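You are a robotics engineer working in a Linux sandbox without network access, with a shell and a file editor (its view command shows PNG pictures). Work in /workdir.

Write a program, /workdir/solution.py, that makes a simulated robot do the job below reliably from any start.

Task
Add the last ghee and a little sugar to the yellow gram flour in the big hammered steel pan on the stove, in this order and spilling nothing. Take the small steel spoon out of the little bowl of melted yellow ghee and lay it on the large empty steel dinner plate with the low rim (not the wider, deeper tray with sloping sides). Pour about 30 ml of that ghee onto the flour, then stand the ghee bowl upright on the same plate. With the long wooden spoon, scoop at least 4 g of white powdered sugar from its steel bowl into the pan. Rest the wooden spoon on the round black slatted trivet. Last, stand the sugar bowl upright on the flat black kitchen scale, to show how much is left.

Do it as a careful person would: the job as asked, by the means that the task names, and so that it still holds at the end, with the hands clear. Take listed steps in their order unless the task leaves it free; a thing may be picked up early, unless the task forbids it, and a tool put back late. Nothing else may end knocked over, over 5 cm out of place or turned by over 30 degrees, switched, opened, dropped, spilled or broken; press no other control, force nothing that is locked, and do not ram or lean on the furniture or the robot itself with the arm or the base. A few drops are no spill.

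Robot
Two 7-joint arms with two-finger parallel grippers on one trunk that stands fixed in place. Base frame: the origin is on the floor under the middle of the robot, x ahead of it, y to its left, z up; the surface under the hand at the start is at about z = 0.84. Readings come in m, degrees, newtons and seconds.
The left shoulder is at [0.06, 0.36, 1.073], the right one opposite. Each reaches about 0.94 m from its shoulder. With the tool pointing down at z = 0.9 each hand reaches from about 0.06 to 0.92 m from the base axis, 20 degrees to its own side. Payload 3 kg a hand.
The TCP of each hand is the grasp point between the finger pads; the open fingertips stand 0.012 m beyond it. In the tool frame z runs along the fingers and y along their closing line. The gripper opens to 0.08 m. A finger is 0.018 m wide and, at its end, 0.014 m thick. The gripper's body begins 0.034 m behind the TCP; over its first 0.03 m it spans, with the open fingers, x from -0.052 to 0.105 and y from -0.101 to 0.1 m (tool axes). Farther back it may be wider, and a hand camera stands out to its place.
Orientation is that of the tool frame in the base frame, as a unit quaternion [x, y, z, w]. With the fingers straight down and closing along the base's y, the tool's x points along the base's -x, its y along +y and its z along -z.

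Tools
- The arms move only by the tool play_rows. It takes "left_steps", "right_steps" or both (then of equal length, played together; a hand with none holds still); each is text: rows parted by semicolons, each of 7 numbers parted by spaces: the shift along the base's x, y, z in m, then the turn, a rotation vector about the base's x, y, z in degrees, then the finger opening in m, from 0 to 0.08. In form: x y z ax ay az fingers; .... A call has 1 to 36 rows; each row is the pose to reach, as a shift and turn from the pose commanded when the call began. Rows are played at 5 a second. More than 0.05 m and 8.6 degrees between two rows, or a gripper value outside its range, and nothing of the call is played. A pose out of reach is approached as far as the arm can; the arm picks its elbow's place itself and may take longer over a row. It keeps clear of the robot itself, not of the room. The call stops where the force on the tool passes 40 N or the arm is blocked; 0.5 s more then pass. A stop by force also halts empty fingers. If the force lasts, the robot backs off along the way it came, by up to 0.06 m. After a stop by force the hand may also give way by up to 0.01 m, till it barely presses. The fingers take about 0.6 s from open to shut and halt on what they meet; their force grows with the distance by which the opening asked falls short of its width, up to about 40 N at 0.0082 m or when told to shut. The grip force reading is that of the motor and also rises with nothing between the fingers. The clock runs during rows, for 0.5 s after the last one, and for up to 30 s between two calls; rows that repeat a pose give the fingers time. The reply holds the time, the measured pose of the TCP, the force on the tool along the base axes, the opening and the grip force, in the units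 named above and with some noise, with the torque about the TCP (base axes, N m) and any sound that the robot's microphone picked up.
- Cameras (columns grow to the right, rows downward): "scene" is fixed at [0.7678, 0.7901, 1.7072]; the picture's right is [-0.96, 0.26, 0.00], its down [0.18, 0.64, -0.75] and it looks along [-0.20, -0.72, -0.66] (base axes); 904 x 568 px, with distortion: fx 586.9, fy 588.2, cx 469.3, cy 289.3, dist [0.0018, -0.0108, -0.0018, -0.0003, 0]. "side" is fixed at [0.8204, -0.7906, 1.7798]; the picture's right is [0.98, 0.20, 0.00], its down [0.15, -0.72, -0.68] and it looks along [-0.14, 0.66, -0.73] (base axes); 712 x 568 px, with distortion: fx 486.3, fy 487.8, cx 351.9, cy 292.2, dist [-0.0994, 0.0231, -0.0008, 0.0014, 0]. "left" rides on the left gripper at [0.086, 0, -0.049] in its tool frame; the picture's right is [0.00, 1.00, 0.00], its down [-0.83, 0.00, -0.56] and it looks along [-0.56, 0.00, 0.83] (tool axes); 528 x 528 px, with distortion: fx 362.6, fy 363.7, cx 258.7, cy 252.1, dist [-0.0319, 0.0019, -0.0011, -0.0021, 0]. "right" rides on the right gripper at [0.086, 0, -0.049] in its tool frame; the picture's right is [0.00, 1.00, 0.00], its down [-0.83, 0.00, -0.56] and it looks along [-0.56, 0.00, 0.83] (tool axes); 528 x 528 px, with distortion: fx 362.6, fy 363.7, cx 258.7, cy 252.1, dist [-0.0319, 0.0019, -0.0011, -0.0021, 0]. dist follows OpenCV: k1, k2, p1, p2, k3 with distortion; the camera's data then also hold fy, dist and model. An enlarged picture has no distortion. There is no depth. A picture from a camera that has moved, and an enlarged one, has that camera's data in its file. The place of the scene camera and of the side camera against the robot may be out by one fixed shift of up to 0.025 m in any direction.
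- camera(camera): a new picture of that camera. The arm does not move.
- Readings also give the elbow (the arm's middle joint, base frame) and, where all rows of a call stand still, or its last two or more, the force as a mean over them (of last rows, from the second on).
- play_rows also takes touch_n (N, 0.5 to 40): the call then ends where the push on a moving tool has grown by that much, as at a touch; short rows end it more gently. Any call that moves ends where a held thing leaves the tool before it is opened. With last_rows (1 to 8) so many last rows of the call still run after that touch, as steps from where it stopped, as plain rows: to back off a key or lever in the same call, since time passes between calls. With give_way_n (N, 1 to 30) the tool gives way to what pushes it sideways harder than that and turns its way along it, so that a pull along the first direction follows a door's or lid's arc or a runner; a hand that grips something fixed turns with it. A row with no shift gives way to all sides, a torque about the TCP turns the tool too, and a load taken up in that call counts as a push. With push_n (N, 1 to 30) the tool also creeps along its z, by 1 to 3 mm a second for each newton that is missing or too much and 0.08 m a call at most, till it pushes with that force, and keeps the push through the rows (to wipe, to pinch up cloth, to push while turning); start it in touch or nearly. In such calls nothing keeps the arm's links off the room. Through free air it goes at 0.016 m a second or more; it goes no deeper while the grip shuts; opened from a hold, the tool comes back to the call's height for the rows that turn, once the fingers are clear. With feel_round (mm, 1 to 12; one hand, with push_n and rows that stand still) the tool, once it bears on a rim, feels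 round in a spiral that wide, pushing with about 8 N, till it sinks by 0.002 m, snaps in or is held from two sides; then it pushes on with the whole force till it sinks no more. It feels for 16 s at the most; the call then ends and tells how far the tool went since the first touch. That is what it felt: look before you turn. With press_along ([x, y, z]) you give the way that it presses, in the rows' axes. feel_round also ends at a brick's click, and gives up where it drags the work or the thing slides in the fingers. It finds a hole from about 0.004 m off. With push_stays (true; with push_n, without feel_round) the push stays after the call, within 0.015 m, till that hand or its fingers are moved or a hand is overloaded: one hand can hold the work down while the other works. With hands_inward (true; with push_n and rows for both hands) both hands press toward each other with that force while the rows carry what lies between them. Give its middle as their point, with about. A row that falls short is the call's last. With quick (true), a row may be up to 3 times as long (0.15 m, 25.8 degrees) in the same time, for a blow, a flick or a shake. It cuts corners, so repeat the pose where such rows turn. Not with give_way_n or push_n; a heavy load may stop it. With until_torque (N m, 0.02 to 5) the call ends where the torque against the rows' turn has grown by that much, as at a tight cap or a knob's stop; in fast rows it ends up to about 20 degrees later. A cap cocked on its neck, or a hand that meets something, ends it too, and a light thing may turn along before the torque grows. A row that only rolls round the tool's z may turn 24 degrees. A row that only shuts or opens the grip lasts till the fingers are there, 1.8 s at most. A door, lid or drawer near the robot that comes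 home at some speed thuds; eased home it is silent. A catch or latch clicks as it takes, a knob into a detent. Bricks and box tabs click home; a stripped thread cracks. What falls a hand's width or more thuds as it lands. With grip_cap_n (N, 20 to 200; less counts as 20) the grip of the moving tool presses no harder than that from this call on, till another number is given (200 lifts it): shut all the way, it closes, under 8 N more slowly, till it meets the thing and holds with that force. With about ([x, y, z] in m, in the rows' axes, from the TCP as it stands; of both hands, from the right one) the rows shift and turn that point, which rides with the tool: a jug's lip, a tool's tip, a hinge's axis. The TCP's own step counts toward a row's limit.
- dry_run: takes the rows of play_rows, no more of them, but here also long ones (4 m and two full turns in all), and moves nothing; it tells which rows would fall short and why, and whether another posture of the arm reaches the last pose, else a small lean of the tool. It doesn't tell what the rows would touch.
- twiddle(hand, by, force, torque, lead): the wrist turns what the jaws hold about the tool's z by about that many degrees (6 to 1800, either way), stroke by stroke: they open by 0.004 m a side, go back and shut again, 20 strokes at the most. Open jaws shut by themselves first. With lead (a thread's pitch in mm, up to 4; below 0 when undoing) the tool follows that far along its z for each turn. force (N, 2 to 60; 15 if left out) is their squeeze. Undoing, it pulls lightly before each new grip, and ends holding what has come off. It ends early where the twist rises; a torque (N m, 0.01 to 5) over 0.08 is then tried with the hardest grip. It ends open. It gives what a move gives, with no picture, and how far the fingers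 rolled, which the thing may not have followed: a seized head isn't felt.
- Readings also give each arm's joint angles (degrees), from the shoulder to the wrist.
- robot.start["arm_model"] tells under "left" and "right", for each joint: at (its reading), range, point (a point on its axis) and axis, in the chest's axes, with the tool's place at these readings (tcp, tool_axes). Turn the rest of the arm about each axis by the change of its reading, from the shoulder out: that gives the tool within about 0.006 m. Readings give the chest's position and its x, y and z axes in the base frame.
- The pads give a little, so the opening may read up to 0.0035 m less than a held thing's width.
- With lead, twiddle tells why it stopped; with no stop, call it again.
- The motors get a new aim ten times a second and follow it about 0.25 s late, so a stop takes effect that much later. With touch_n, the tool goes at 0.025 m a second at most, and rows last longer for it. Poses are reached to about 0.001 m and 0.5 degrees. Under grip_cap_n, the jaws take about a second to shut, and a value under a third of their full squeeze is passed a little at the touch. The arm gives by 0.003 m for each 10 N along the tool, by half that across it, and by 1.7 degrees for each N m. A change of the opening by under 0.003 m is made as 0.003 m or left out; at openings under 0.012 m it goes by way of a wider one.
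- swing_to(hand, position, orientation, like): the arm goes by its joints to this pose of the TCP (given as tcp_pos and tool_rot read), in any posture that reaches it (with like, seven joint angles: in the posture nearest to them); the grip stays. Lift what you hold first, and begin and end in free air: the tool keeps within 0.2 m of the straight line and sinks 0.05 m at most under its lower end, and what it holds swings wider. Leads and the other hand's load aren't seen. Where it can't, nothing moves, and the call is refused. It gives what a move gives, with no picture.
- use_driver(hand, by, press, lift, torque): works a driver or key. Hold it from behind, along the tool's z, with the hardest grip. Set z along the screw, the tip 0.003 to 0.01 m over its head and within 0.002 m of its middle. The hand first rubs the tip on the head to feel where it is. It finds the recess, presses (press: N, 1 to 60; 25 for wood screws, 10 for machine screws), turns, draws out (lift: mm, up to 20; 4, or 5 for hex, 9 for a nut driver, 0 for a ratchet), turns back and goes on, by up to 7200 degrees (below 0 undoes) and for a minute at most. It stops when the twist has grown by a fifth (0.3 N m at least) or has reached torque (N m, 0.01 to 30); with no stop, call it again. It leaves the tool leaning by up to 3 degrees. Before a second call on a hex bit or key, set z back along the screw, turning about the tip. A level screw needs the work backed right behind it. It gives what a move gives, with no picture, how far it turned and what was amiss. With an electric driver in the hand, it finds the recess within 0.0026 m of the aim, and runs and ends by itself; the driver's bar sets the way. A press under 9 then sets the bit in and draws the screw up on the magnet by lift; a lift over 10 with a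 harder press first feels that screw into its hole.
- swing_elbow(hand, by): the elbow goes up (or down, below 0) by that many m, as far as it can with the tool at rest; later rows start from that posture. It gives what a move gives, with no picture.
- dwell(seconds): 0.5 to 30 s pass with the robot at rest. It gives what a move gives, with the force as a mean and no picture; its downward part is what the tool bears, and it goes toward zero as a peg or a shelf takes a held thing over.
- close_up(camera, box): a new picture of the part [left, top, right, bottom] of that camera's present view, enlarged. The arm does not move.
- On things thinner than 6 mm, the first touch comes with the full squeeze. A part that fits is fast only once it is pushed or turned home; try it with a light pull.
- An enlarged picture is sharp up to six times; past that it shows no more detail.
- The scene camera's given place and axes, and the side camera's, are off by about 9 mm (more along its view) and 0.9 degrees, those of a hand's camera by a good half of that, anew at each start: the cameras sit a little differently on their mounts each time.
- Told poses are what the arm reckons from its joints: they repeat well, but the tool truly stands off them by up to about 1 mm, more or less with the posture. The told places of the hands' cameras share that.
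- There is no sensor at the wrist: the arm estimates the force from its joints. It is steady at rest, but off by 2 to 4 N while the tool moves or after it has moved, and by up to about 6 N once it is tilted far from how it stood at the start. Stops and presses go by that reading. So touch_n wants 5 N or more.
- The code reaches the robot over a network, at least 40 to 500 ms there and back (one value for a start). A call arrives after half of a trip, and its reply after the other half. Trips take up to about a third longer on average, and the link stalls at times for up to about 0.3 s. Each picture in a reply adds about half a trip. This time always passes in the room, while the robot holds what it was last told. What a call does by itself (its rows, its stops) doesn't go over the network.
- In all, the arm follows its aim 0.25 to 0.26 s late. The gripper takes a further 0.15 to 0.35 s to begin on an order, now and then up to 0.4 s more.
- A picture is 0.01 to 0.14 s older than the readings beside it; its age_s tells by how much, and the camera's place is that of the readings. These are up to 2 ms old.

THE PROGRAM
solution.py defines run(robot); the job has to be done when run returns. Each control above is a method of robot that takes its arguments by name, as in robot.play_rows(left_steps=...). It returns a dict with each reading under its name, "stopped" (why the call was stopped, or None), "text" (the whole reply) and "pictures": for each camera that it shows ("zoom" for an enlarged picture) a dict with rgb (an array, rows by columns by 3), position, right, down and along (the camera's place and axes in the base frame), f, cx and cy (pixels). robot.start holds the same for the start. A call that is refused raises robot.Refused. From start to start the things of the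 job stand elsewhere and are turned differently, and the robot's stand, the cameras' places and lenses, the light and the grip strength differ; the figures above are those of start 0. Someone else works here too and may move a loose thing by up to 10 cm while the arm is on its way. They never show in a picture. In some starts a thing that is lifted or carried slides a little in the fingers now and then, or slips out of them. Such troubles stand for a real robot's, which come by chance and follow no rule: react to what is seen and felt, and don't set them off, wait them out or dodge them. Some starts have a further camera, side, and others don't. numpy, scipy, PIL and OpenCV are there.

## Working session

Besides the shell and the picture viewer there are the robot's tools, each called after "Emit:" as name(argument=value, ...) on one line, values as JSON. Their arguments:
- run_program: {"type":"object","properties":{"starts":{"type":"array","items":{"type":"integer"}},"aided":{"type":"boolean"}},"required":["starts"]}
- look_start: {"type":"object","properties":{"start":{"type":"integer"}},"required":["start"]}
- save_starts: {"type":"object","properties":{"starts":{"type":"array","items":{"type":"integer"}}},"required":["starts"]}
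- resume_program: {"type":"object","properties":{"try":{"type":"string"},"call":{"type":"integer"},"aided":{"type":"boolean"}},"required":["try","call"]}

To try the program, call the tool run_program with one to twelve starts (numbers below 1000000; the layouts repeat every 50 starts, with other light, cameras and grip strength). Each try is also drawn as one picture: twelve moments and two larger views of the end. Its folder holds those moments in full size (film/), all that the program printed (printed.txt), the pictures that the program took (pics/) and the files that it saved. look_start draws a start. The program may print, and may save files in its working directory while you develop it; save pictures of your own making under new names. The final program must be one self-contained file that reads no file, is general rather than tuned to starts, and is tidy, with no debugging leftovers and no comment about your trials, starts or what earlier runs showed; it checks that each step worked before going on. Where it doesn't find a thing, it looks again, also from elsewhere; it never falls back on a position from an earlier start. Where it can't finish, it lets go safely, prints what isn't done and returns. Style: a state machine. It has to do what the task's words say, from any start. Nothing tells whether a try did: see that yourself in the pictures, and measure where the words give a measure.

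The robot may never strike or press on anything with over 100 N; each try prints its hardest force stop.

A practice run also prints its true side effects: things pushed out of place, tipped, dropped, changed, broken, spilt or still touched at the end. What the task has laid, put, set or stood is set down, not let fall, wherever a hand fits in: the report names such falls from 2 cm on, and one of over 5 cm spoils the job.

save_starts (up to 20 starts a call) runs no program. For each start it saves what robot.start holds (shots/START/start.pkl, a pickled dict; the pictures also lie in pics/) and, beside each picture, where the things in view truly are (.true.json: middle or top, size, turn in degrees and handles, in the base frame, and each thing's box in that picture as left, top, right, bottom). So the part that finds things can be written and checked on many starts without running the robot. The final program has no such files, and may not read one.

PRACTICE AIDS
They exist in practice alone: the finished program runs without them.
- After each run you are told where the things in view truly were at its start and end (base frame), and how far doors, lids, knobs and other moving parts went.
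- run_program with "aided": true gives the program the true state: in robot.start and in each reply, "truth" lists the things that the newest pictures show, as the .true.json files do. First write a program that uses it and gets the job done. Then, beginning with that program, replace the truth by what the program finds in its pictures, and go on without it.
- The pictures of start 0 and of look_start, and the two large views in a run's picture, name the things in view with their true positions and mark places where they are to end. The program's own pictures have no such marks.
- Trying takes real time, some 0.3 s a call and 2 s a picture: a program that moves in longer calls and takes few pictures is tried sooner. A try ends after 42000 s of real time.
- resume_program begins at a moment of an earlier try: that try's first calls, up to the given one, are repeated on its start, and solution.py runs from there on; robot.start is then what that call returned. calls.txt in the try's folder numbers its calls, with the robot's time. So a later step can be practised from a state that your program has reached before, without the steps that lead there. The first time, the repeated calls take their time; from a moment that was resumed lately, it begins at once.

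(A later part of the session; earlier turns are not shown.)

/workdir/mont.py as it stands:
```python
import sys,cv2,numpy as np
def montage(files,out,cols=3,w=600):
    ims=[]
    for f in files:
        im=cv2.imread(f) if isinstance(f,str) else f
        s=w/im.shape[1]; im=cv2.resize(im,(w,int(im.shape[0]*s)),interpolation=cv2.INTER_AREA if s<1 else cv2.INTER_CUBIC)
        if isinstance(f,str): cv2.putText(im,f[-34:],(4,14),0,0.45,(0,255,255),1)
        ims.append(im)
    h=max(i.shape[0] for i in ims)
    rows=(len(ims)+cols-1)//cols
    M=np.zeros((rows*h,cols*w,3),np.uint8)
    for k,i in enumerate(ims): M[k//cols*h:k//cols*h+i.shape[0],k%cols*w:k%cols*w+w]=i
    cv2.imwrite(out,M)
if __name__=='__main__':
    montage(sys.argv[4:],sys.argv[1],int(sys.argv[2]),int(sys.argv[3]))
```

View /workdir/tmp/m.jpg

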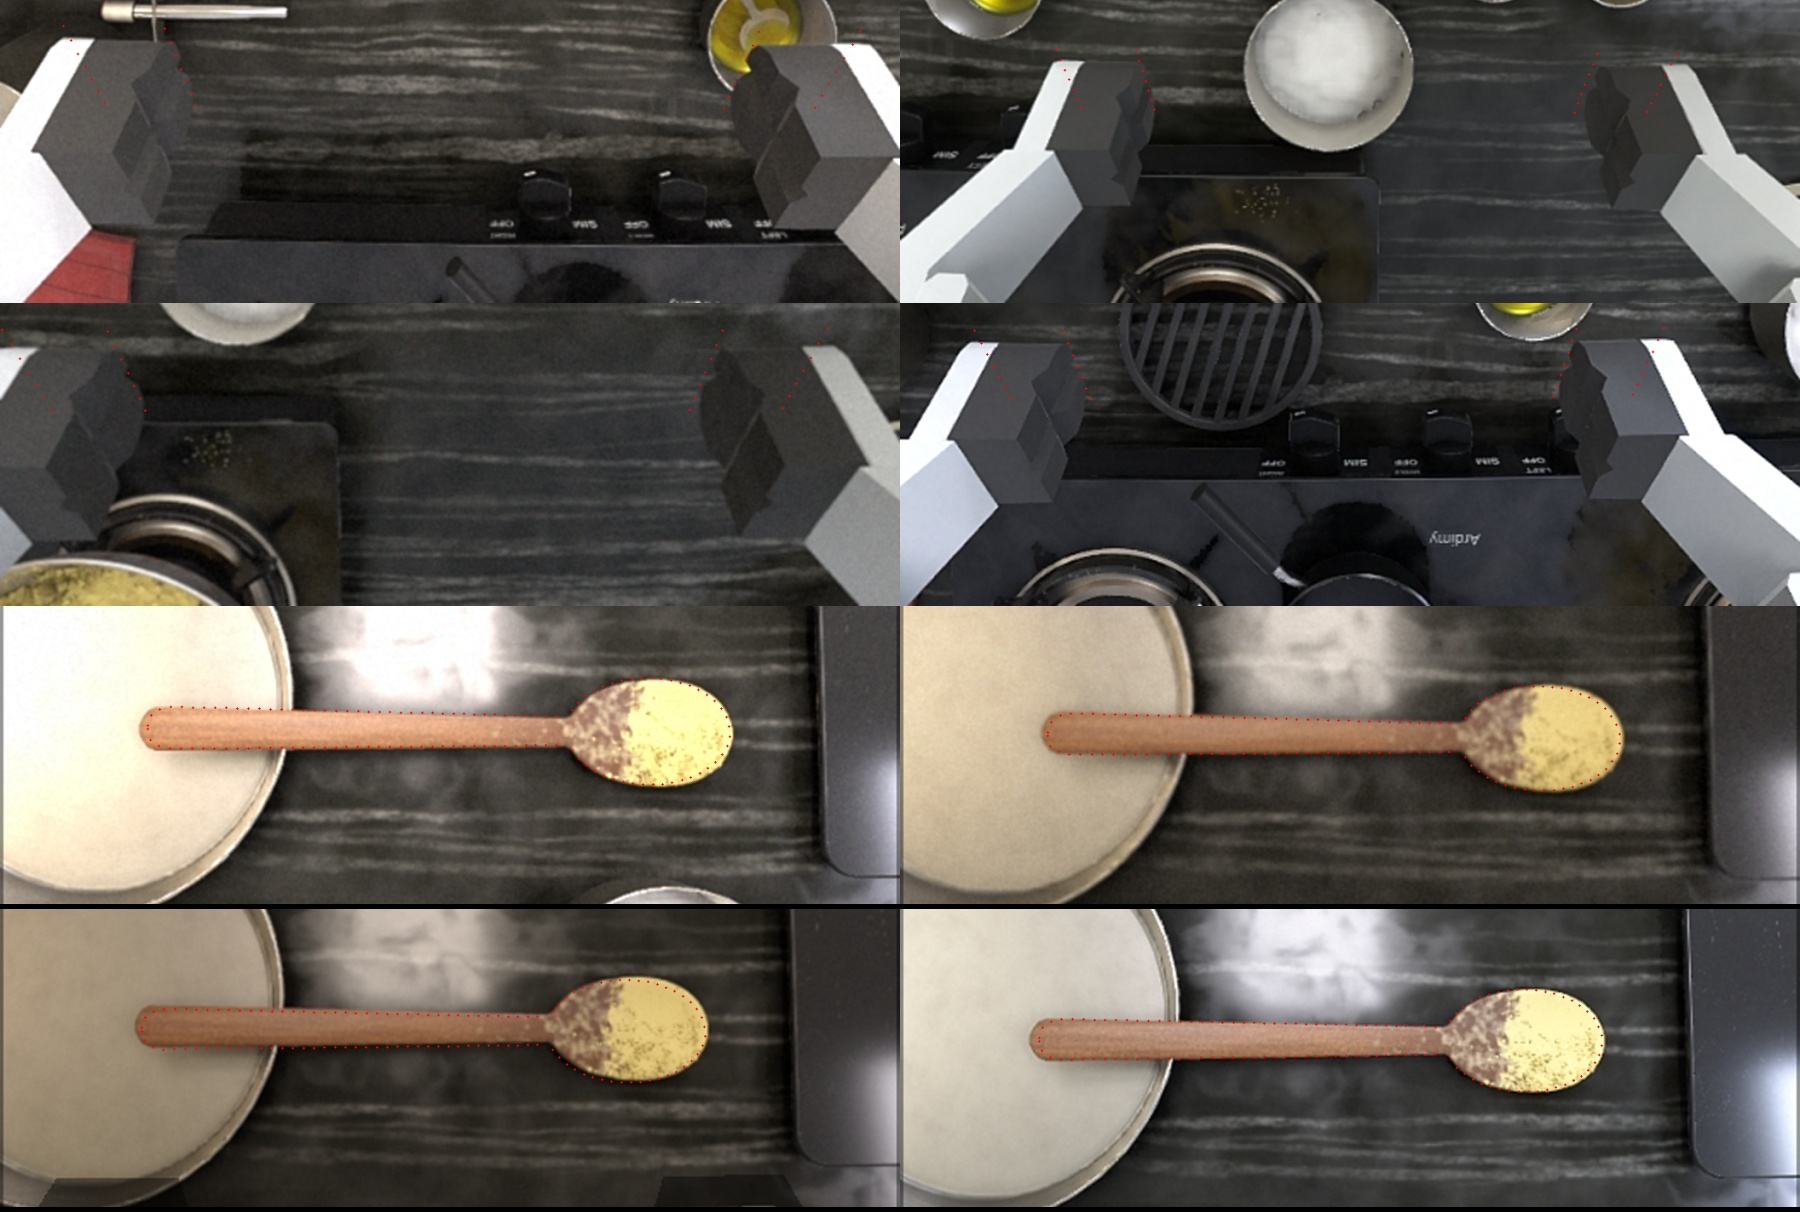

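```bash
cd /workdir; ls; cat p1.py
```

```text
base.py
body.py
dev.py
last.sh
lg.py
mont.py
p1.py
p2.py
pics
runs
shots
solution.py
start0
t1.py
t2.py
t3.py
t4.py
t5.py
t6.py
t7.py
tab.py
tmp
vis0.py
"""Adds ghee and sugar to the gram flour in the pan, with two arms and their hand cameras.

The job is a state machine (class Job). Every thing is found in the hand cameras' pictures by
its outline, looked at again just before it is handled, and checked after it has been set down.
"""
from itertools import combinations

import cv2
import numpy as np
from scipy.optimize import least_squares, minimize
from scipy.spatial.transform import Rotation

# ------------------------------------------------------------------------------------ geometry

COUNTER = 0.84
X, Y, Z = np.eye(3)
SIDE = {"left": 1, "right": -1}
CAMERA_AT = np.array([0.086, 0.0, -0.049])  # hand camera, in the tool frame
CAMERA_TILT = 34.1


def vec(*values):
    return np.array(values, float)


def norm(v):
    return np.linalg.norm(v, axis=-1)


def unit(v):
    return v / norm(v)


def turn(axis, degrees):
    return Rotation.from_rotvec(unit(axis) * np.radians(degrees)).as_matrix()


def heading(degrees):
    return vec(np.cos(np.radians(degrees)), np.sin(np.radians(degrees)), 0)


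def bearing(v):
    return np.degrees(np.arctan2(v[1], v[0]))


def wrap(degrees):
    return (degrees + 180) % 360 - 180


def at_height(point, z):
    return vec(point[0], point[1], z)


def attitude(yaw, pitch=0.0, roll=0.0):
    """Axes whose x heads along yaw and dips by pitch, rolled about that x."""
    return turn(Z, yaw) @ turn(Y, pitch) @ turn(X, roll)


class Pose:
    """A position p with axes R. a @ b is b, given in a's frame; a(points) places points."""

    def __init__(self, p, R=np.eye(3)):
        self.p, self.R = np.array(p, float), R

    def __matmul__(self, other):
        return Pose(self.p + self.R @ other.p, self.R @ other.R)

    def __call__(self, points):
        return np.asarray(points) @ self.R.T + self.p

    def inverse(self):
        return Pose(-self.R.T @ self.p, self.R.T)

    def shifted(self, by):
        return Pose(self.p + by, self.R)

    def raised_to(self, z):
        return Pose(at_height(self.p, z), self.R)

    def turn_to(self, other):
        return Rotation.from_matrix(other.R @ self.R.T).as_rotvec(degrees=True)

    def toward(self, other, share):
        spin = Rotation.from_rotvec(share * self.turn_to(other), degrees=True).as_matrix()
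        return Pose(self.p + share * (other.p - self.p), spin @ self.R)

    @property
    def yaw(self):
        return bearing(self.R[:, 0])

    @property
    def pitch(self):
        return -np.degrees(np.arcsin(self.R[2, 0]))

    @property
    def tilt(self):
        return np.degrees(np.arccos(np.clip(self.R[2, 2], -1, 1)))


# ------------------------------------------------------------------------------ the things' shapes

class Outline:
    """Evenly spaced points, with their tangents, along some polylines in a thing's own frame."""

    def __init__(self, *lines, spacing=0.002):
        points, tangents = [], []
        for line in lines:
            line = np.asarray(line, float)
            line = np.pad(line, ((0, 0), (0, 3 - line.shape[1])))
            run = np.r_[0, np.cumsum(norm(np.diff(line, axis=0)))]
            marks = np.linspace(0, run[-1], int(run[-1] / spacing) + 2)
            even = np.column_stack([np.interp(marks, run, c) for c in line.T])
            points.append((even[1:] + even[:-1]) / 2)
            tangents.append(np.diff(even, axis=0))
        self.points, self.tangents = np.vstack(points), np.vstack(tangents)
        self.tangents /= norm(self.tangents)[:, None]


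def oval(a, b=None, x=0.0, z=0.0, start=0, end=360, count=121):
    angles = np.radians(np.linspace(start, end, count))
    return np.column_stack([x + a * np.cos(angles), (b or a) * np.sin(angles), np.full(count, z)])


def box(x0, x1, y0, y1):
    return [(x0, y0), (x1, y0), (x1, y1), (x0, y1), (x0, y0)]


def both_sides(edge, z=0.0):
    return [[(x, side * y, z) for x, y in edge] for side in (1, -1)]


class Shape:
    """A thing's outline, the height of that outline when it stands on the counter, and its radius."""

    def __init__(self, outline, height, radius, yaws=(0,)):
        self.outline, self.height, self.radius, self.yaws = outline, height, radius, yaws


def round_shape(radius, height):
    return Shape(Outline(oval(radius)), height, radius)


SLATS = [[(-np.sqrt(0.079 ** 2 - y * y), y), (np.sqrt(0.079 ** 2 - y * y), y)]
         for k in range(-3, 4) for y in (0.0205 * k - 0.004, 0.0205 * k + 0.004)]

# A spoon's x runs from its handle to its head; its origin is its middle.
SHAPES = {
    "plate": round_shape(0.1215, 0.027),
    "ghee bowl": round_shape(0.0523, 0.048),
    "sugar bowl": round_shape(0.0690, 0.062),
    "pan": round_shape(0.139, 0.201),
    "trivet": Shape(Outline(oval(0.09), oval(0.09), oval(0.081), oval(0.081), *SLATS),
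                    0.018, 0.09, range(0, 180, 6)),
    "scale": Shape(Outline(box(-0.11, 0.11, -0.085, 0.085), *[box(-0.1, -0.074, -0.031, 0.031)] * 4,
                           [(0.089, -0.021), (0.089, 0.021)]), 0.018, 0.12, range(0, 360, 5)),
    "wooden spoon": Shape(Outline(*both_sides([(-0.166, 0.0), (-0.164, 0.007), (-0.157, 0.0115),
                                               (0.066, 0.0083)]),
                                  oval(0.05, 0.031, 0.116, 0.003, -160, 160)),
                          0.019, 0.166, range(0, 360, 3)),
    "small spoon": Shape(Outline(*both_sides([(-0.0705, 0.0), (-0.068, 0.004), (-0.061, 0.0068),
                                              (0.002, 0.003), (0.017, 0.0048)]),
                                 oval(0.0275, 0.0235, 0.043, 0.0, -165, 165), spacing=0.001),
                         0.009, 0.0705, range(0, 360, 4)),
}
```

```bash
cd /workdir; cat p2.py; cat dev.py; cat base.py; nproc; free -g
```

```text
# -------------------------------------------------------------------------------------- vision

class View:
    """One picture with its camera. mount is the correction of the camera's seat on the hand."""

    def __init__(self, picture, mount=np.zeros(6), hidden=()):
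        self.rgb = np.asarray(picture["rgb"], np.float32)
        self.grey = np.log(self.rgb.mean(axis=2) + 20)
        u, _, vt = np.linalg.svd(np.column_stack([picture[k] for k in ("right", "down", "along")]))
        self.told = Pose(picture["position"], u @ vt)
        self.K = np.array([[picture["f"], 0, picture["cx"]],
                           [0, picture.get("fy", picture["f"]), picture["cy"]], [0, 0, 1.0]])
        self.dist = np.array(picture.get("dist", np.zeros(5)), float)
        self.seat(mount)
        free = np.zeros(self.grey.shape, np.uint8)
        free[2:-2, 2:-2] = 1
        for corners in hidden:
            cv2.fillConvexPoly(free, cv2.convexHull(self.pixels(corners).astype(np.int32)), 0)
        self.free = free.astype(np.float32)

    def seat(self, mount):
        self.pose = self.told @ Pose(mount[:3], Rotation.from_rotvec(mount[3:]).as_matrix())

    def pixels(self, points):
        q = (np.asarray(points) - self.pose.p) @ self.pose.R
        depth = np.maximum(q[..., 2], 1e-3)
        x, y = np.clip(q[..., 0] / depth, -3, 3), np.clip(q[..., 1] / depth, -3, 3)
        r = np.minimum(x * x + y * y, 2.0)
        k1, k2, p1, p2, k3 = self.dist
        gain = 1 + r * (k1 + r * (k2 + r * k3))
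        u = x * gain + 2 * p1 * x * y + p2 * (r + 2 * x * x)
        v = y * gain + p1 * (r + 2 * y * y) + 2 * p2 * x * y
        return np.stack([u * self.K[0, 0] + self.K[0, 2], v * self.K[1, 1] + self.K[1, 2]], -1)

    def rays(self, pixels):
        flat = cv2.undistortPoints(np.asarray(pixels, float).reshape(-1, 1, 2), self.K, self.dist)
        return np.column_stack([flat.reshape(-1, 2), np.ones(len(flat))]) @ self.pose.R.T

    def on_plane(self, pixels, z):
        rays = self.rays(pixels)
        return self.pose.p + rays * ((z - self.pose.p[2]) / rays[:, 2])[:, None]

    def sample(self, points, *layers):
        """The values of the given picture layers at these points of the room."""
        where = self.pixels(points).astype(np.float32)
        grid = where if where.ndim == 3 else where[None]
        values = [cv2.remap(layer, grid, None, cv2.INTER_LINEAR) for layer in layers]
        return values if where.ndim == 3 else [v[0] for v in values]

    def colours(self, points):
        rgb, free = self.sample(points, self.rgb, self.free)
        return rgb[free > 0.99]


def plan_grid(centre, half, z, step):
    """A level square of points; rows run along x and columns along y."""
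    ticks = np.arange(-round(half / step), round(half / step) + 1) * step
    x, y = np.meshgrid(centre[0] + ticks, centre[1] + ticks, indexing="ij")
    return np.stack([x, y, np.full_like(x, z)], -1)


def blur(image, sigma):
    return cv2.GaussianBlur(image, (0, 0), sigma)


def edge_field(grey, sigma, faint=0.012):
    """Edge directions as cosine and sine of the doubled angle; every clear edge weighs the same."""
    smooth = blur(grey, 0.8)
    across = cv2.Sobel(smooth, cv2.CV_32F, 1, 0) / 8
    down = cv2.Sobel(smooth, cv2.CV_32F, 0, 1) / 8
    power = blur(across ** 2 + down ** 2, 2.5 * sigma) + faint ** 2
    return blur(across ** 2 - down ** 2, sigma) / power, blur(2 * across * down, sigma) / power


def counter_matches(first, second, step=0.0013, patch=13, search=15):
    """Pairs of pixels that show the same patch of the counter, and how sharply each is located."""
    middle = [v.on_plane([v.K[:2, 2]], COUNTER)[0] for v in (first, second)]
    grid = plan_grid(np.mean(middle, axis=0), 0.36, COUNTER, step)
    plans, clear = [], []
    for view in (first, second):
        grey, free = view.sample(grid, view.grey, view.free)
        plans.append(blur(grey, 1.0) - blur(grey, 6))
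        clear.append(cv2.erode((free > 0.99).astype(np.uint8), np.ones((2 * patch + 17,) * 2)))
    reach, found = patch + search, []
    for i in range(reach, len(grid) - reach, 17):
        for j in range(reach, len(grid) - reach, 17):
            if not (clear[0][i, j] and clear[1][i, j]):
                continue
            fit = cv2.matchTemplate(plans[1][i - reach:i + reach + 1, j - reach:j + reach + 1],
                                    plans[0][i - patch:i + patch + 1, j - patch:j + patch + 1],
                                    cv2.TM_CCOEFF_NORMED)
            a, b = np.unravel_index(fit.argmax(), fit.shape)
            if fit[a, b] < 0.6 or not (0 < a < 2 * search and 0 < b < 2 * search):
                continue
            m = fit[a - 1:a + 2, b - 1:b + 2].astype(float)
            twist = (m[2, 0] + m[0, 2] - m[0, 0] - m[2, 2]) / 4
            curve = np.array([[2 * m[1, 1] - m[0, 1] - m[2, 1], twist],
                              [twist, 2 * m[1, 1] - m[1, 0] - m[1, 2]]])
            if np.linalg.eigvalsh(curve)[0] < 0.004:
                continue
            peak = np.linalg.solve(curve, [(m[2, 1] - m[0, 1]) / 2, (m[1, 2] - m[1, 0]) / 2])
            moved = grid[i, j] + step * vec(a - search + peak[0], b - search + peak[1], 0)
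            found.append((first.pixels(grid[i, j]), second.pixels(moved),
                          np.linalg.cholesky(curve / np.trace(curve)).T))
    return [np.array(part) for part in zip(*found)]


def calibrate(views):
    """The seat of a hand camera under which all its pictures agree about the counter's grain."""
    likely = vec(0.003, 0.003, 0.005, 0.007, 0.007, 0.007)
    pairs = [(a, b, *counter_matches(a, b)) for a, b in combinations(views, 2)]
    pairs = [pair for pair in pairs if len(pair) > 2]

    def misfit(mount, tolerance):
        for view in views:
            view.seat(mount)
        parts = [mount / likely]
        for a, b, in_a, in_b, weight in pairs:
            gap = (a.on_plane(in_a, COUNTER) - b.on_plane(in_b, COUNTER))[:, :2]
            gap = np.einsum("nij,nj->ni", weight, gap) / tolerance
            parts.append((gap / (1 + norm(gap)[:, None] ** 2) ** 0.5).ravel())
        return np.concatenate(parts)

    mount = np.zeros(6)
    for tolerance in (0.006, 0.003, 0.0015, 0.0008):
        mount = least_squares(misfit, mount, x_scale=likely, args=(tolerance,), max_nfev=25).x
    for view in views:
        view.seat(mount)
    return mount


def search(views, shape, centre, half, z, step=0.002, count=6):
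    """The places near centre where the outline, lying level at height z, fits best: (fit, pose)."""
    reach = int(norm(shape.outline.points).max() / step) + 2
    grid = plan_grid(centre, half + reach * step, z, step)
    total = np.zeros((3, *grid.shape[:2]), np.float32)
    for view in views:
        grey, free = view.sample(grid, view.grey, view.free)
        free = cv2.erode((free > 0.99).astype(np.float32), np.ones((5, 5)))
        total += np.array([*edge_field(grey, 1.0), np.ones_like(grey)]) * free
    cos, sin = total[:2] / np.maximum(total[2], 1)
    best, best_yaw = -1, 0
    for yaw in shape.yaws:
        cells = np.round(shape.outline.points @ turn(Z, yaw).T / step).astype(int) + reach
        tx, ty, _ = (shape.outline.tangents @ turn(Z, yaw).T).T
        fit = 0
        for field, weight in ((cos, tx * tx - ty * ty), (sin, -2 * tx * ty)):
            kernel = np.zeros((2 * reach + 1,) * 2, np.float32)
            np.add.at(kernel, (cells[:, 0], cells[:, 1]), weight / len(cells))
            fit = fit + cv2.filter2D(field, -1, kernel)[reach:-reach, reach:-reach]
        best, best_yaw = np.maximum(best, fit), np.where(fit > best, yaw, best_yaw)
    peaks = np.argwhere(best == cv2.dilate(best, np.ones((15, 15))))
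    peaks = sorted(peaks, key=lambda c: -best[c[0], c[1]])[:count]
    return [(best[i, j], Pose(grid[i + reach, j + reach], turn(Z, best_yaw[i, j]))) for i, j in peaks]


def outline_fit(views, fields, outline, pose):
    """How well an outline at this pose lies on the pictures' edges; about 1 for a perfect fit."""
    points = pose(outline.points)
    ahead = pose(outline.points + 0.0005 * outline.tangents)
    total = seen = 0
    for view, field in zip(views, fields):
        u, v = (view.pixels(ahead) - view.pixels(points)).T
        cos, sin, free = view.sample(points, *field, view.free)
        total += (free * (cos * (v * v - u * u) - sin * 2 * u * v) / (u * u + v * v + 1e-9)).sum()
        seen += free.sum()
    return total / max(seen, 0.6 * len(points) * len(views))


def refine(views, outline, pose_of, start, steps, sigmas=(2.5, 1.2), cost=lambda values: 0.0):
    """Adjusts the values that pose_of turns into a pose until the outline fits: (fit, pose)."""
    values, steps = np.array(start, float), np.array(steps, float)
    for sigma in sigmas:
        fields = [edge_field(view.grey, sigma) for view in views]

        def badness(trial):
            return cost(trial * steps) - outline_fit(views, fields, outline, pose_of(trial * steps))

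        simplex = values / steps + np.vstack([np.zeros(len(steps)), np.eye(len(steps))]) * sigma / 2
        values = steps * minimize(badness, values / steps, method="Nelder-Mead", options={
            "initial_simplex": simplex, "xatol": 0.05, "fatol": 1e-3, "maxfev": 400}).x
    return outline_fit(views, fields, outline, pose_of(values)), pose_of(values)


def disc(centre, radius, z):
    points = plan_grid(centre, radius, z, radius / 14).reshape(-1, 3)
    return points[norm(points - at_height(centre, z)) < radius]


def is_yellow(rgb):
    r, g, b = np.moveaxis(rgb, -1, 0)
    return (b < 0.68 * g) & (g > 0.72 * r) & (g > 40)


def is_orange(rgb):
    r, g, b = np.moveaxis(rgb, -1, 0)
    return (r > 1.15 * g) & (r > 1.35 * b) & (r > 55)


def is_white(rgb):
    return (rgb.min(axis=-1) > 0.72 * rgb.max(axis=-1)) & (rgb.mean(axis=-1) > 95)


def is_dark(rgb):
    return rgb.mean(axis=-1) < 110


def share(views, points, test):
    """The share of these points that pass a colour test, in the view where it is largest."""
    colours = [view.colours(points) for view in views]
    return max([test(c).mean() for c in colours if len(c) > 0.5 * len(points)], default=0.0)


def looks_right(name, views, pose):
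    """Whether the colours inside a fitted outline are those of the named thing."""
    p = pose.p
    if name == "ghee bowl":
        return share(views, disc(p, 0.034, p[2] - 0.037), is_yellow) > 0.2
    if name == "sugar bowl":
        return share(views, disc(p, 0.045, p[2] - 0.025), is_white) > 0.6
    if name == "pan":
        return share(views, disc(p, 0.08, p[2] - 0.02), is_yellow) > 0.35
    if name == "plate":
        return share(views, disc(p, 0.095, p[2] - 0.024), lambda rgb: rgb.mean(axis=-1) > 70) > 0.4
    if name == "trivet":
        return share(views, disc(p, 0.08, p[2]), is_dark) > 0.5
    if name == "scale":
        display = pose(plan_grid((-0.087, -0.021), 0.008, 0, 0.002).reshape(-1, 3))
        return share(views, display, lambda rgb: rgb[:, 1] > 90) > 0.5
    if name == "wooden spoon":
        return share(views, pose(np.outer(np.linspace(-0.15, 0.03, 40), X)), is_orange) > 0.5
    return True


def find(name, views, centre, half, floor=COUNTER):
    """The pose of a thing that stands upright on the level floor near centre, or None."""
    shape = SHAPES[name]
    z = floor + shape.height
    for rough_fit, rough in search(views, shape, centre, half, z):
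        if rough_fit > 0.2 and looks_right(name, views, rough):
            turnable = len(shape.yaws) > 1
            fit, pose = refine(views, shape.outline,
                               lambda v: Pose(at_height(v, z), turn(Z, v[2] if turnable else 0)),
                               [*rough.p[:2], rough.yaw][:2 + turnable],
                               [0.002, 0.002, 2][:2 + turnable])
            DEBUG.append((name, rough_fit, fit))
            if fit > 0.3:
                return pose
    return None
DEBUG=[]
import pickle,glob,time,sys
exec(open('p1.py').read()+open('p2.py').read())
from mont import montage
np.set_printoptions(precision=4,suppress=True,linewidth=170)
def finger_boxes(tool,gap):
    out=[]
    for s in (1,-1):
        out.append(tool([(x,s*(gap/2+y),z) for x in(-.011,.011) for y in (-.002,.017) for z in (.014,-.008)]))
        out.append(tool([(x,s*(gap/2+y),z) for x in(-.013,.013) for y,z in ((.003,-.006),(.017,-.004),(.012,-.036),(.032,-.036),(.032,-.02))]))
    return out
def mkview(r,hand,mount=np.zeros(6)):
    p=r['pictures'].get(hand) or r['pictures']['zoom']
    v=View(p,mount); tool=Pose(v.told.p,v.told.R)@Pose(CAMERA_AT,np.column_stack([[0,1,0],[-.828,0,-.5607],[-.5607,0,.828]])).inverse()
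    return View(p,mount,finger_boxes(tool,r.get(hand+'_finger_gap',0.08)))
TN={'plate':'steel dinner plate','ghee bowl':'steel ghee bowl','sugar bowl':'steel sugar bowl','pan':'hammered steel kadhai pan','trivet':'trivet','scale':'kitchen scale','wooden spoon':'wooden spoon','small spoon':'steel ghee spoon'}
def truths(log):
    T={}
    for t,r in log: T.update({q['name']:q for q in r.get('truth',[])})
    if 'kitchen scale pan' in T: T['kitchen scale']={'centre':np.array(T['kitchen scale pan']['top'])-[.018,0,0]}
    return {k:np.array(T[v]['centre']) for k,v in TN.items() if v in T}
def draw(v,pts=(),col=(0,0,255),s=1):
    im=cv2.resize((v.rgb*(.6+.4*v.free[...,None]))[...,::-1].astype(np.uint8),None,fx=s,fy=s,interpolation=cv2.INTER_CUBIC)
    for P in pts:
        for u in v.pixels(P): cv2.circle(im,tuple(int(k) for k in np.round((u+.5)*s-.5)),1 if s>1 else 0,col,-1)
    return im
import numpy as np, cv2, pickle, time
from scipy.spatial.transform import Rotation as Rot, Slerp

def unit(v):
    v=np.asarray(v,float); return v/np.linalg.norm(v)
def rot(axis,deg): return Rot.from_rotvec(unit(axis)*np.radians(deg)).as_matrix()
DOWN=np.diag([-1.,1.,-1.])
def down(yaw=0,pitch=0):
    # yaw about base z; pitch>0 leans the fingers away from the camera side (forward)
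    return rot([0,0,1],yaw)@rot([0,1,0],-pitch)@DOWN
class Arm:
    def __init__(s,robot,name,state):
        s.r=robot; s.n=name; s.st=state; s.open=0.08
    @property
    def p(s): return np.array(s.st['r'][s.n+'_tcp_pos'])
    @property
    def R(s): return Rot.from_quat(s.st['r'][s.n+'_tool_rot']).as_matrix()
    def rows(s,poses,p0,R0):
        return '; '.join(' '.join('%.5f'%v for v in [*(p-p0),*np.degrees(Rot.from_matrix(R@R0.T).as_rotvec()),g]) for p,R,g in poses)
    def play(s,poses,**kw):
        for i in range(0,len(poses),36):
            r=s.r.play_rows(**{s.n+'_steps':s.rows(poses[i:i+36],s.p,s.R)},**kw)
            s.st['r']=r
            if r['stopped']: print('stopped',r['stopped']); break
        s.open=poses[-1][2]
        return r
    def line(s,p0,R0,p,R,g,step=0.04,turn=7):
        rv=Rot.from_matrix(R@R0.T).as_rotvec()
        n=int(max(1,np.ceil(np.linalg.norm(p-p0)/step),np.ceil(np.degrees(np.linalg.norm(rv))/turn)))
        return [(p0+(p-p0)*k/n,Rot.from_rotvec(rv*k/n).as_matrix()@R0,g) for k in range(1,n+1)]
    def go(s,p=None,R=None,g=None,step=0.04,turn=7,**kw):
        p=s.p if p is None else np.array(p,float); R=s.R if R is None else R; g=s.open if g is None else g
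        r=s.play(s.line(s.p,s.R,p,R,g,step,turn),**kw)
        e=np.linalg.norm(s.p-p)
        if e>0.004: print(s.n,'fell short',e,s.p,p)
        return r
    def look_at(s,target,dist,yaw=0,lean=0):
        # camera axis leans by lean from straight down
        R=down(yaw,lean-34.1)
        c=np.array(target)-dist*(R@np.array([-0.56,0,0.828]))
        return s.go(c-R@np.array([0.086,0,-0.049]),R)
def truth(r):
    return {t['name']:t for t in r['truth']}
Z=np.array([0,0,1.])
def hdir(a): return np.array([np.cos(np.radians(a)),np.sin(np.radians(a)),0])
def frame(x,z):
    z=unit(z); x=unit(x-z*(x@z)); return np.column_stack([x,np.cross(z,x),z])
def show(a,tag):
    r=a.st['r']; n=a.n
    print(tag,r['clock'],r[n+'_tcp_pos'],'F',r[n+'_contact_force'],'gap',r[n+'_finger_gap'],'grip',r[n+'_gripper_force'],'j',r[n+'_joint angles'],[l for l in r['text'].split('\n') if 'sound' in l or 'heard' in l])
def grip(a,g,n=2,**kw):
    return a.play([(a.p,a.R,g)]*n,**kw)
2
               total        used        free      shared  buff/cache   available
Mem:               3           0           3           0           0           3
Swap:              0           0           0
```

```bash
cd /workdir; cat body.py | head -80; ls runs; ls runs/010_start101 runs/010_start101/film | head -60; cat mont.py lg.py last.sh
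```

```text
def campose(target,dist,yaw,lean):
    R=down(yaw,lean-34.1)
    c=np.array(target)-dist*(R@np.array([-0.56,0,0.828]))
    return c-R@np.array([0.086,0,-0.049]),R
def run(robot):
    st={'r':robot.start}
    L=Arm(robot,'left',st); Rr=Arm(robot,'right',st)
    T=truth(robot.start)
    log=[('start',robot.start)]
    def keep(tag,r):
        log.append((tag,{k:v for k,v in r.items()})); T.update(truth(r))
    def both(a,b):
        n=max(len(L.line(L.p,L.R,*a,.08)),len(Rr.line(Rr.p,Rr.R,*b,.08)))
        def ln(A,q):
            rv=Rot.from_matrix(q[1]@A.R.T).as_rotvec()
            return A.rows([(A.p+(q[0]-A.p)*k/n,Rot.from_rotvec(rv*k/n).as_matrix()@A.R,.08) for k in range(1,n+1)],A.p,A.R)
        r=st['r']=robot.play_rows(left_steps=ln(L,a),right_steps=ln(Rr,b))
        if r['stopped'] or np.linalg.norm(L.p-a[0])>.004 or np.linalg.norm(Rr.p-b[0])>.004: print('SHORT',r['stopped'],L.p-a[0],Rr.p-b[0])
    for a,b in [(([0.47,0.26,0.84],0.55,0,3),([0.47,-0.32,0.84],0.55,0,3)),
                (([0.50,0.16,0.84],0.48,-65,12),([0.55,-0.32,0.84],0.48,-35,15)),
                (([0.55,0.30,0.84],0.48,35,15),([0.50,-0.18,0.84],0.48,65,12))]:
        both(campose(*a),campose(*b))
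        keep('L',robot.camera(camera='left')); keep('R',robot.camera(camera='right'))
    g=np.array(T['steel ghee bowl']['centre']); pan=np.array(T['hammered steel kadhai pan']['centre']); w=np.array(T['wooden spoon']['centre'])
    both(campose([0.85,0.15,1.04],0.45,-10,30),campose([0.5,-0.35,0.84],0.45,0,15))
    keep('pan',robot.camera(camera='left'))
    both(campose([0.5,0.4,0.84],0.45,0,15),campose(g,0.26,40,8))
    keep('gs',robot.camera(camera='right'))
    Rr.go(*campose(g,0.26,-20,35)); keep('gs',robot.camera(camera='right'))
    Rr.go(*campose(w,0.36,0,-3)); keep('w',robot.camera(camera='right'))
    Rr.go(*campose(w,0.36,10,28)); keep('w',robot.camera(camera='right'))
    both(campose(g+[0,0,0.0],0.18,-45,2),campose([0.5,-0.5,0.84],0.45,0,15))
    keep('lv',robot.close_up(camera='left',box=[120,110,400,390]))
    L.go(*campose(g+[0,0,0.0],0.20,-45,32))
    keep('lv',robot.close_up(camera='left',box=[130,130,390,390]))
    pickle.dump(log,open('log.pkl','wb'))
004_start0
005_start0
006_start0
007_start0
008_start0
009_start0
010_start101
010_start102
010_start103
010_start106
010_start107
010_start108
010_start114
010_start119
010_start124
010_start130
010_start133
010_start136
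runs/010_start101:
calls.txt
film
film.png
log.pkl
pics
printed.txt
solution.py

runs/010_start101/film:
00_0s.png
01_0s.png
02_5s.png
03_5s.png
04_12s.png
05_12s.png
06_18s.png
07_18s.png
08_26s.png
09_26s.png
10_29s.png
11_29s.png
import sys,cv2,numpy as np
def montage(files,out,cols=3,w=600):
    ims=[]
    for f in files:
        im=cv2.imread(f) if isinstance(f,str) else f
        s=w/im.shape[1]; im=cv2.resize(im,(w,int(im.shape[0]*s)),interpolation=cv2.INTER_AREA if s<1 else cv2.INTER_CUBIC)
        if isinstance(f,str): cv2.putText(im,f[-34:],(4,14),0,0.45,(0,255,255),1)
        ims.append(im)
    h=max(i.shape[0] for i in ims)
    rows=(len(ims)+cols-1)//cols
    M=np.zeros((rows*h,cols*w,3),np.uint8)
    for k,i in enumerate(ims): M[k//cols*h:k//cols*h+i.shape[0],k%cols*w:k%cols*w+w]=i
    cv2.imwrite(out,M)
if __name__=='__main__':
    montage(sys.argv[4:],sys.argv[1],int(sys.argv[2]),int(sys.argv[3]))
import pickle,sys,glob,numpy as np
from mont import montage
d=sorted(glob.glob('runs/*'))[-1]
log=pickle.load(open(d+'/log.pkl','rb'))
montage([np.ascontiguousarray(list(r['pictures'].values())[0]['rgb'][...,::-1]) for k,r in log if len(sys.argv)<4 or k in sys.argv[3:]],'tmp/m.jpg',int(sys.argv[1]),int(sys.argv[2]))
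d=$(ls -d runs/* | tail -1); python3 mont.py tmp/m.jpg ${1:-3} ${2:-450} $(ls $d/pics/*.png | grep -v /000_); echo $d
```

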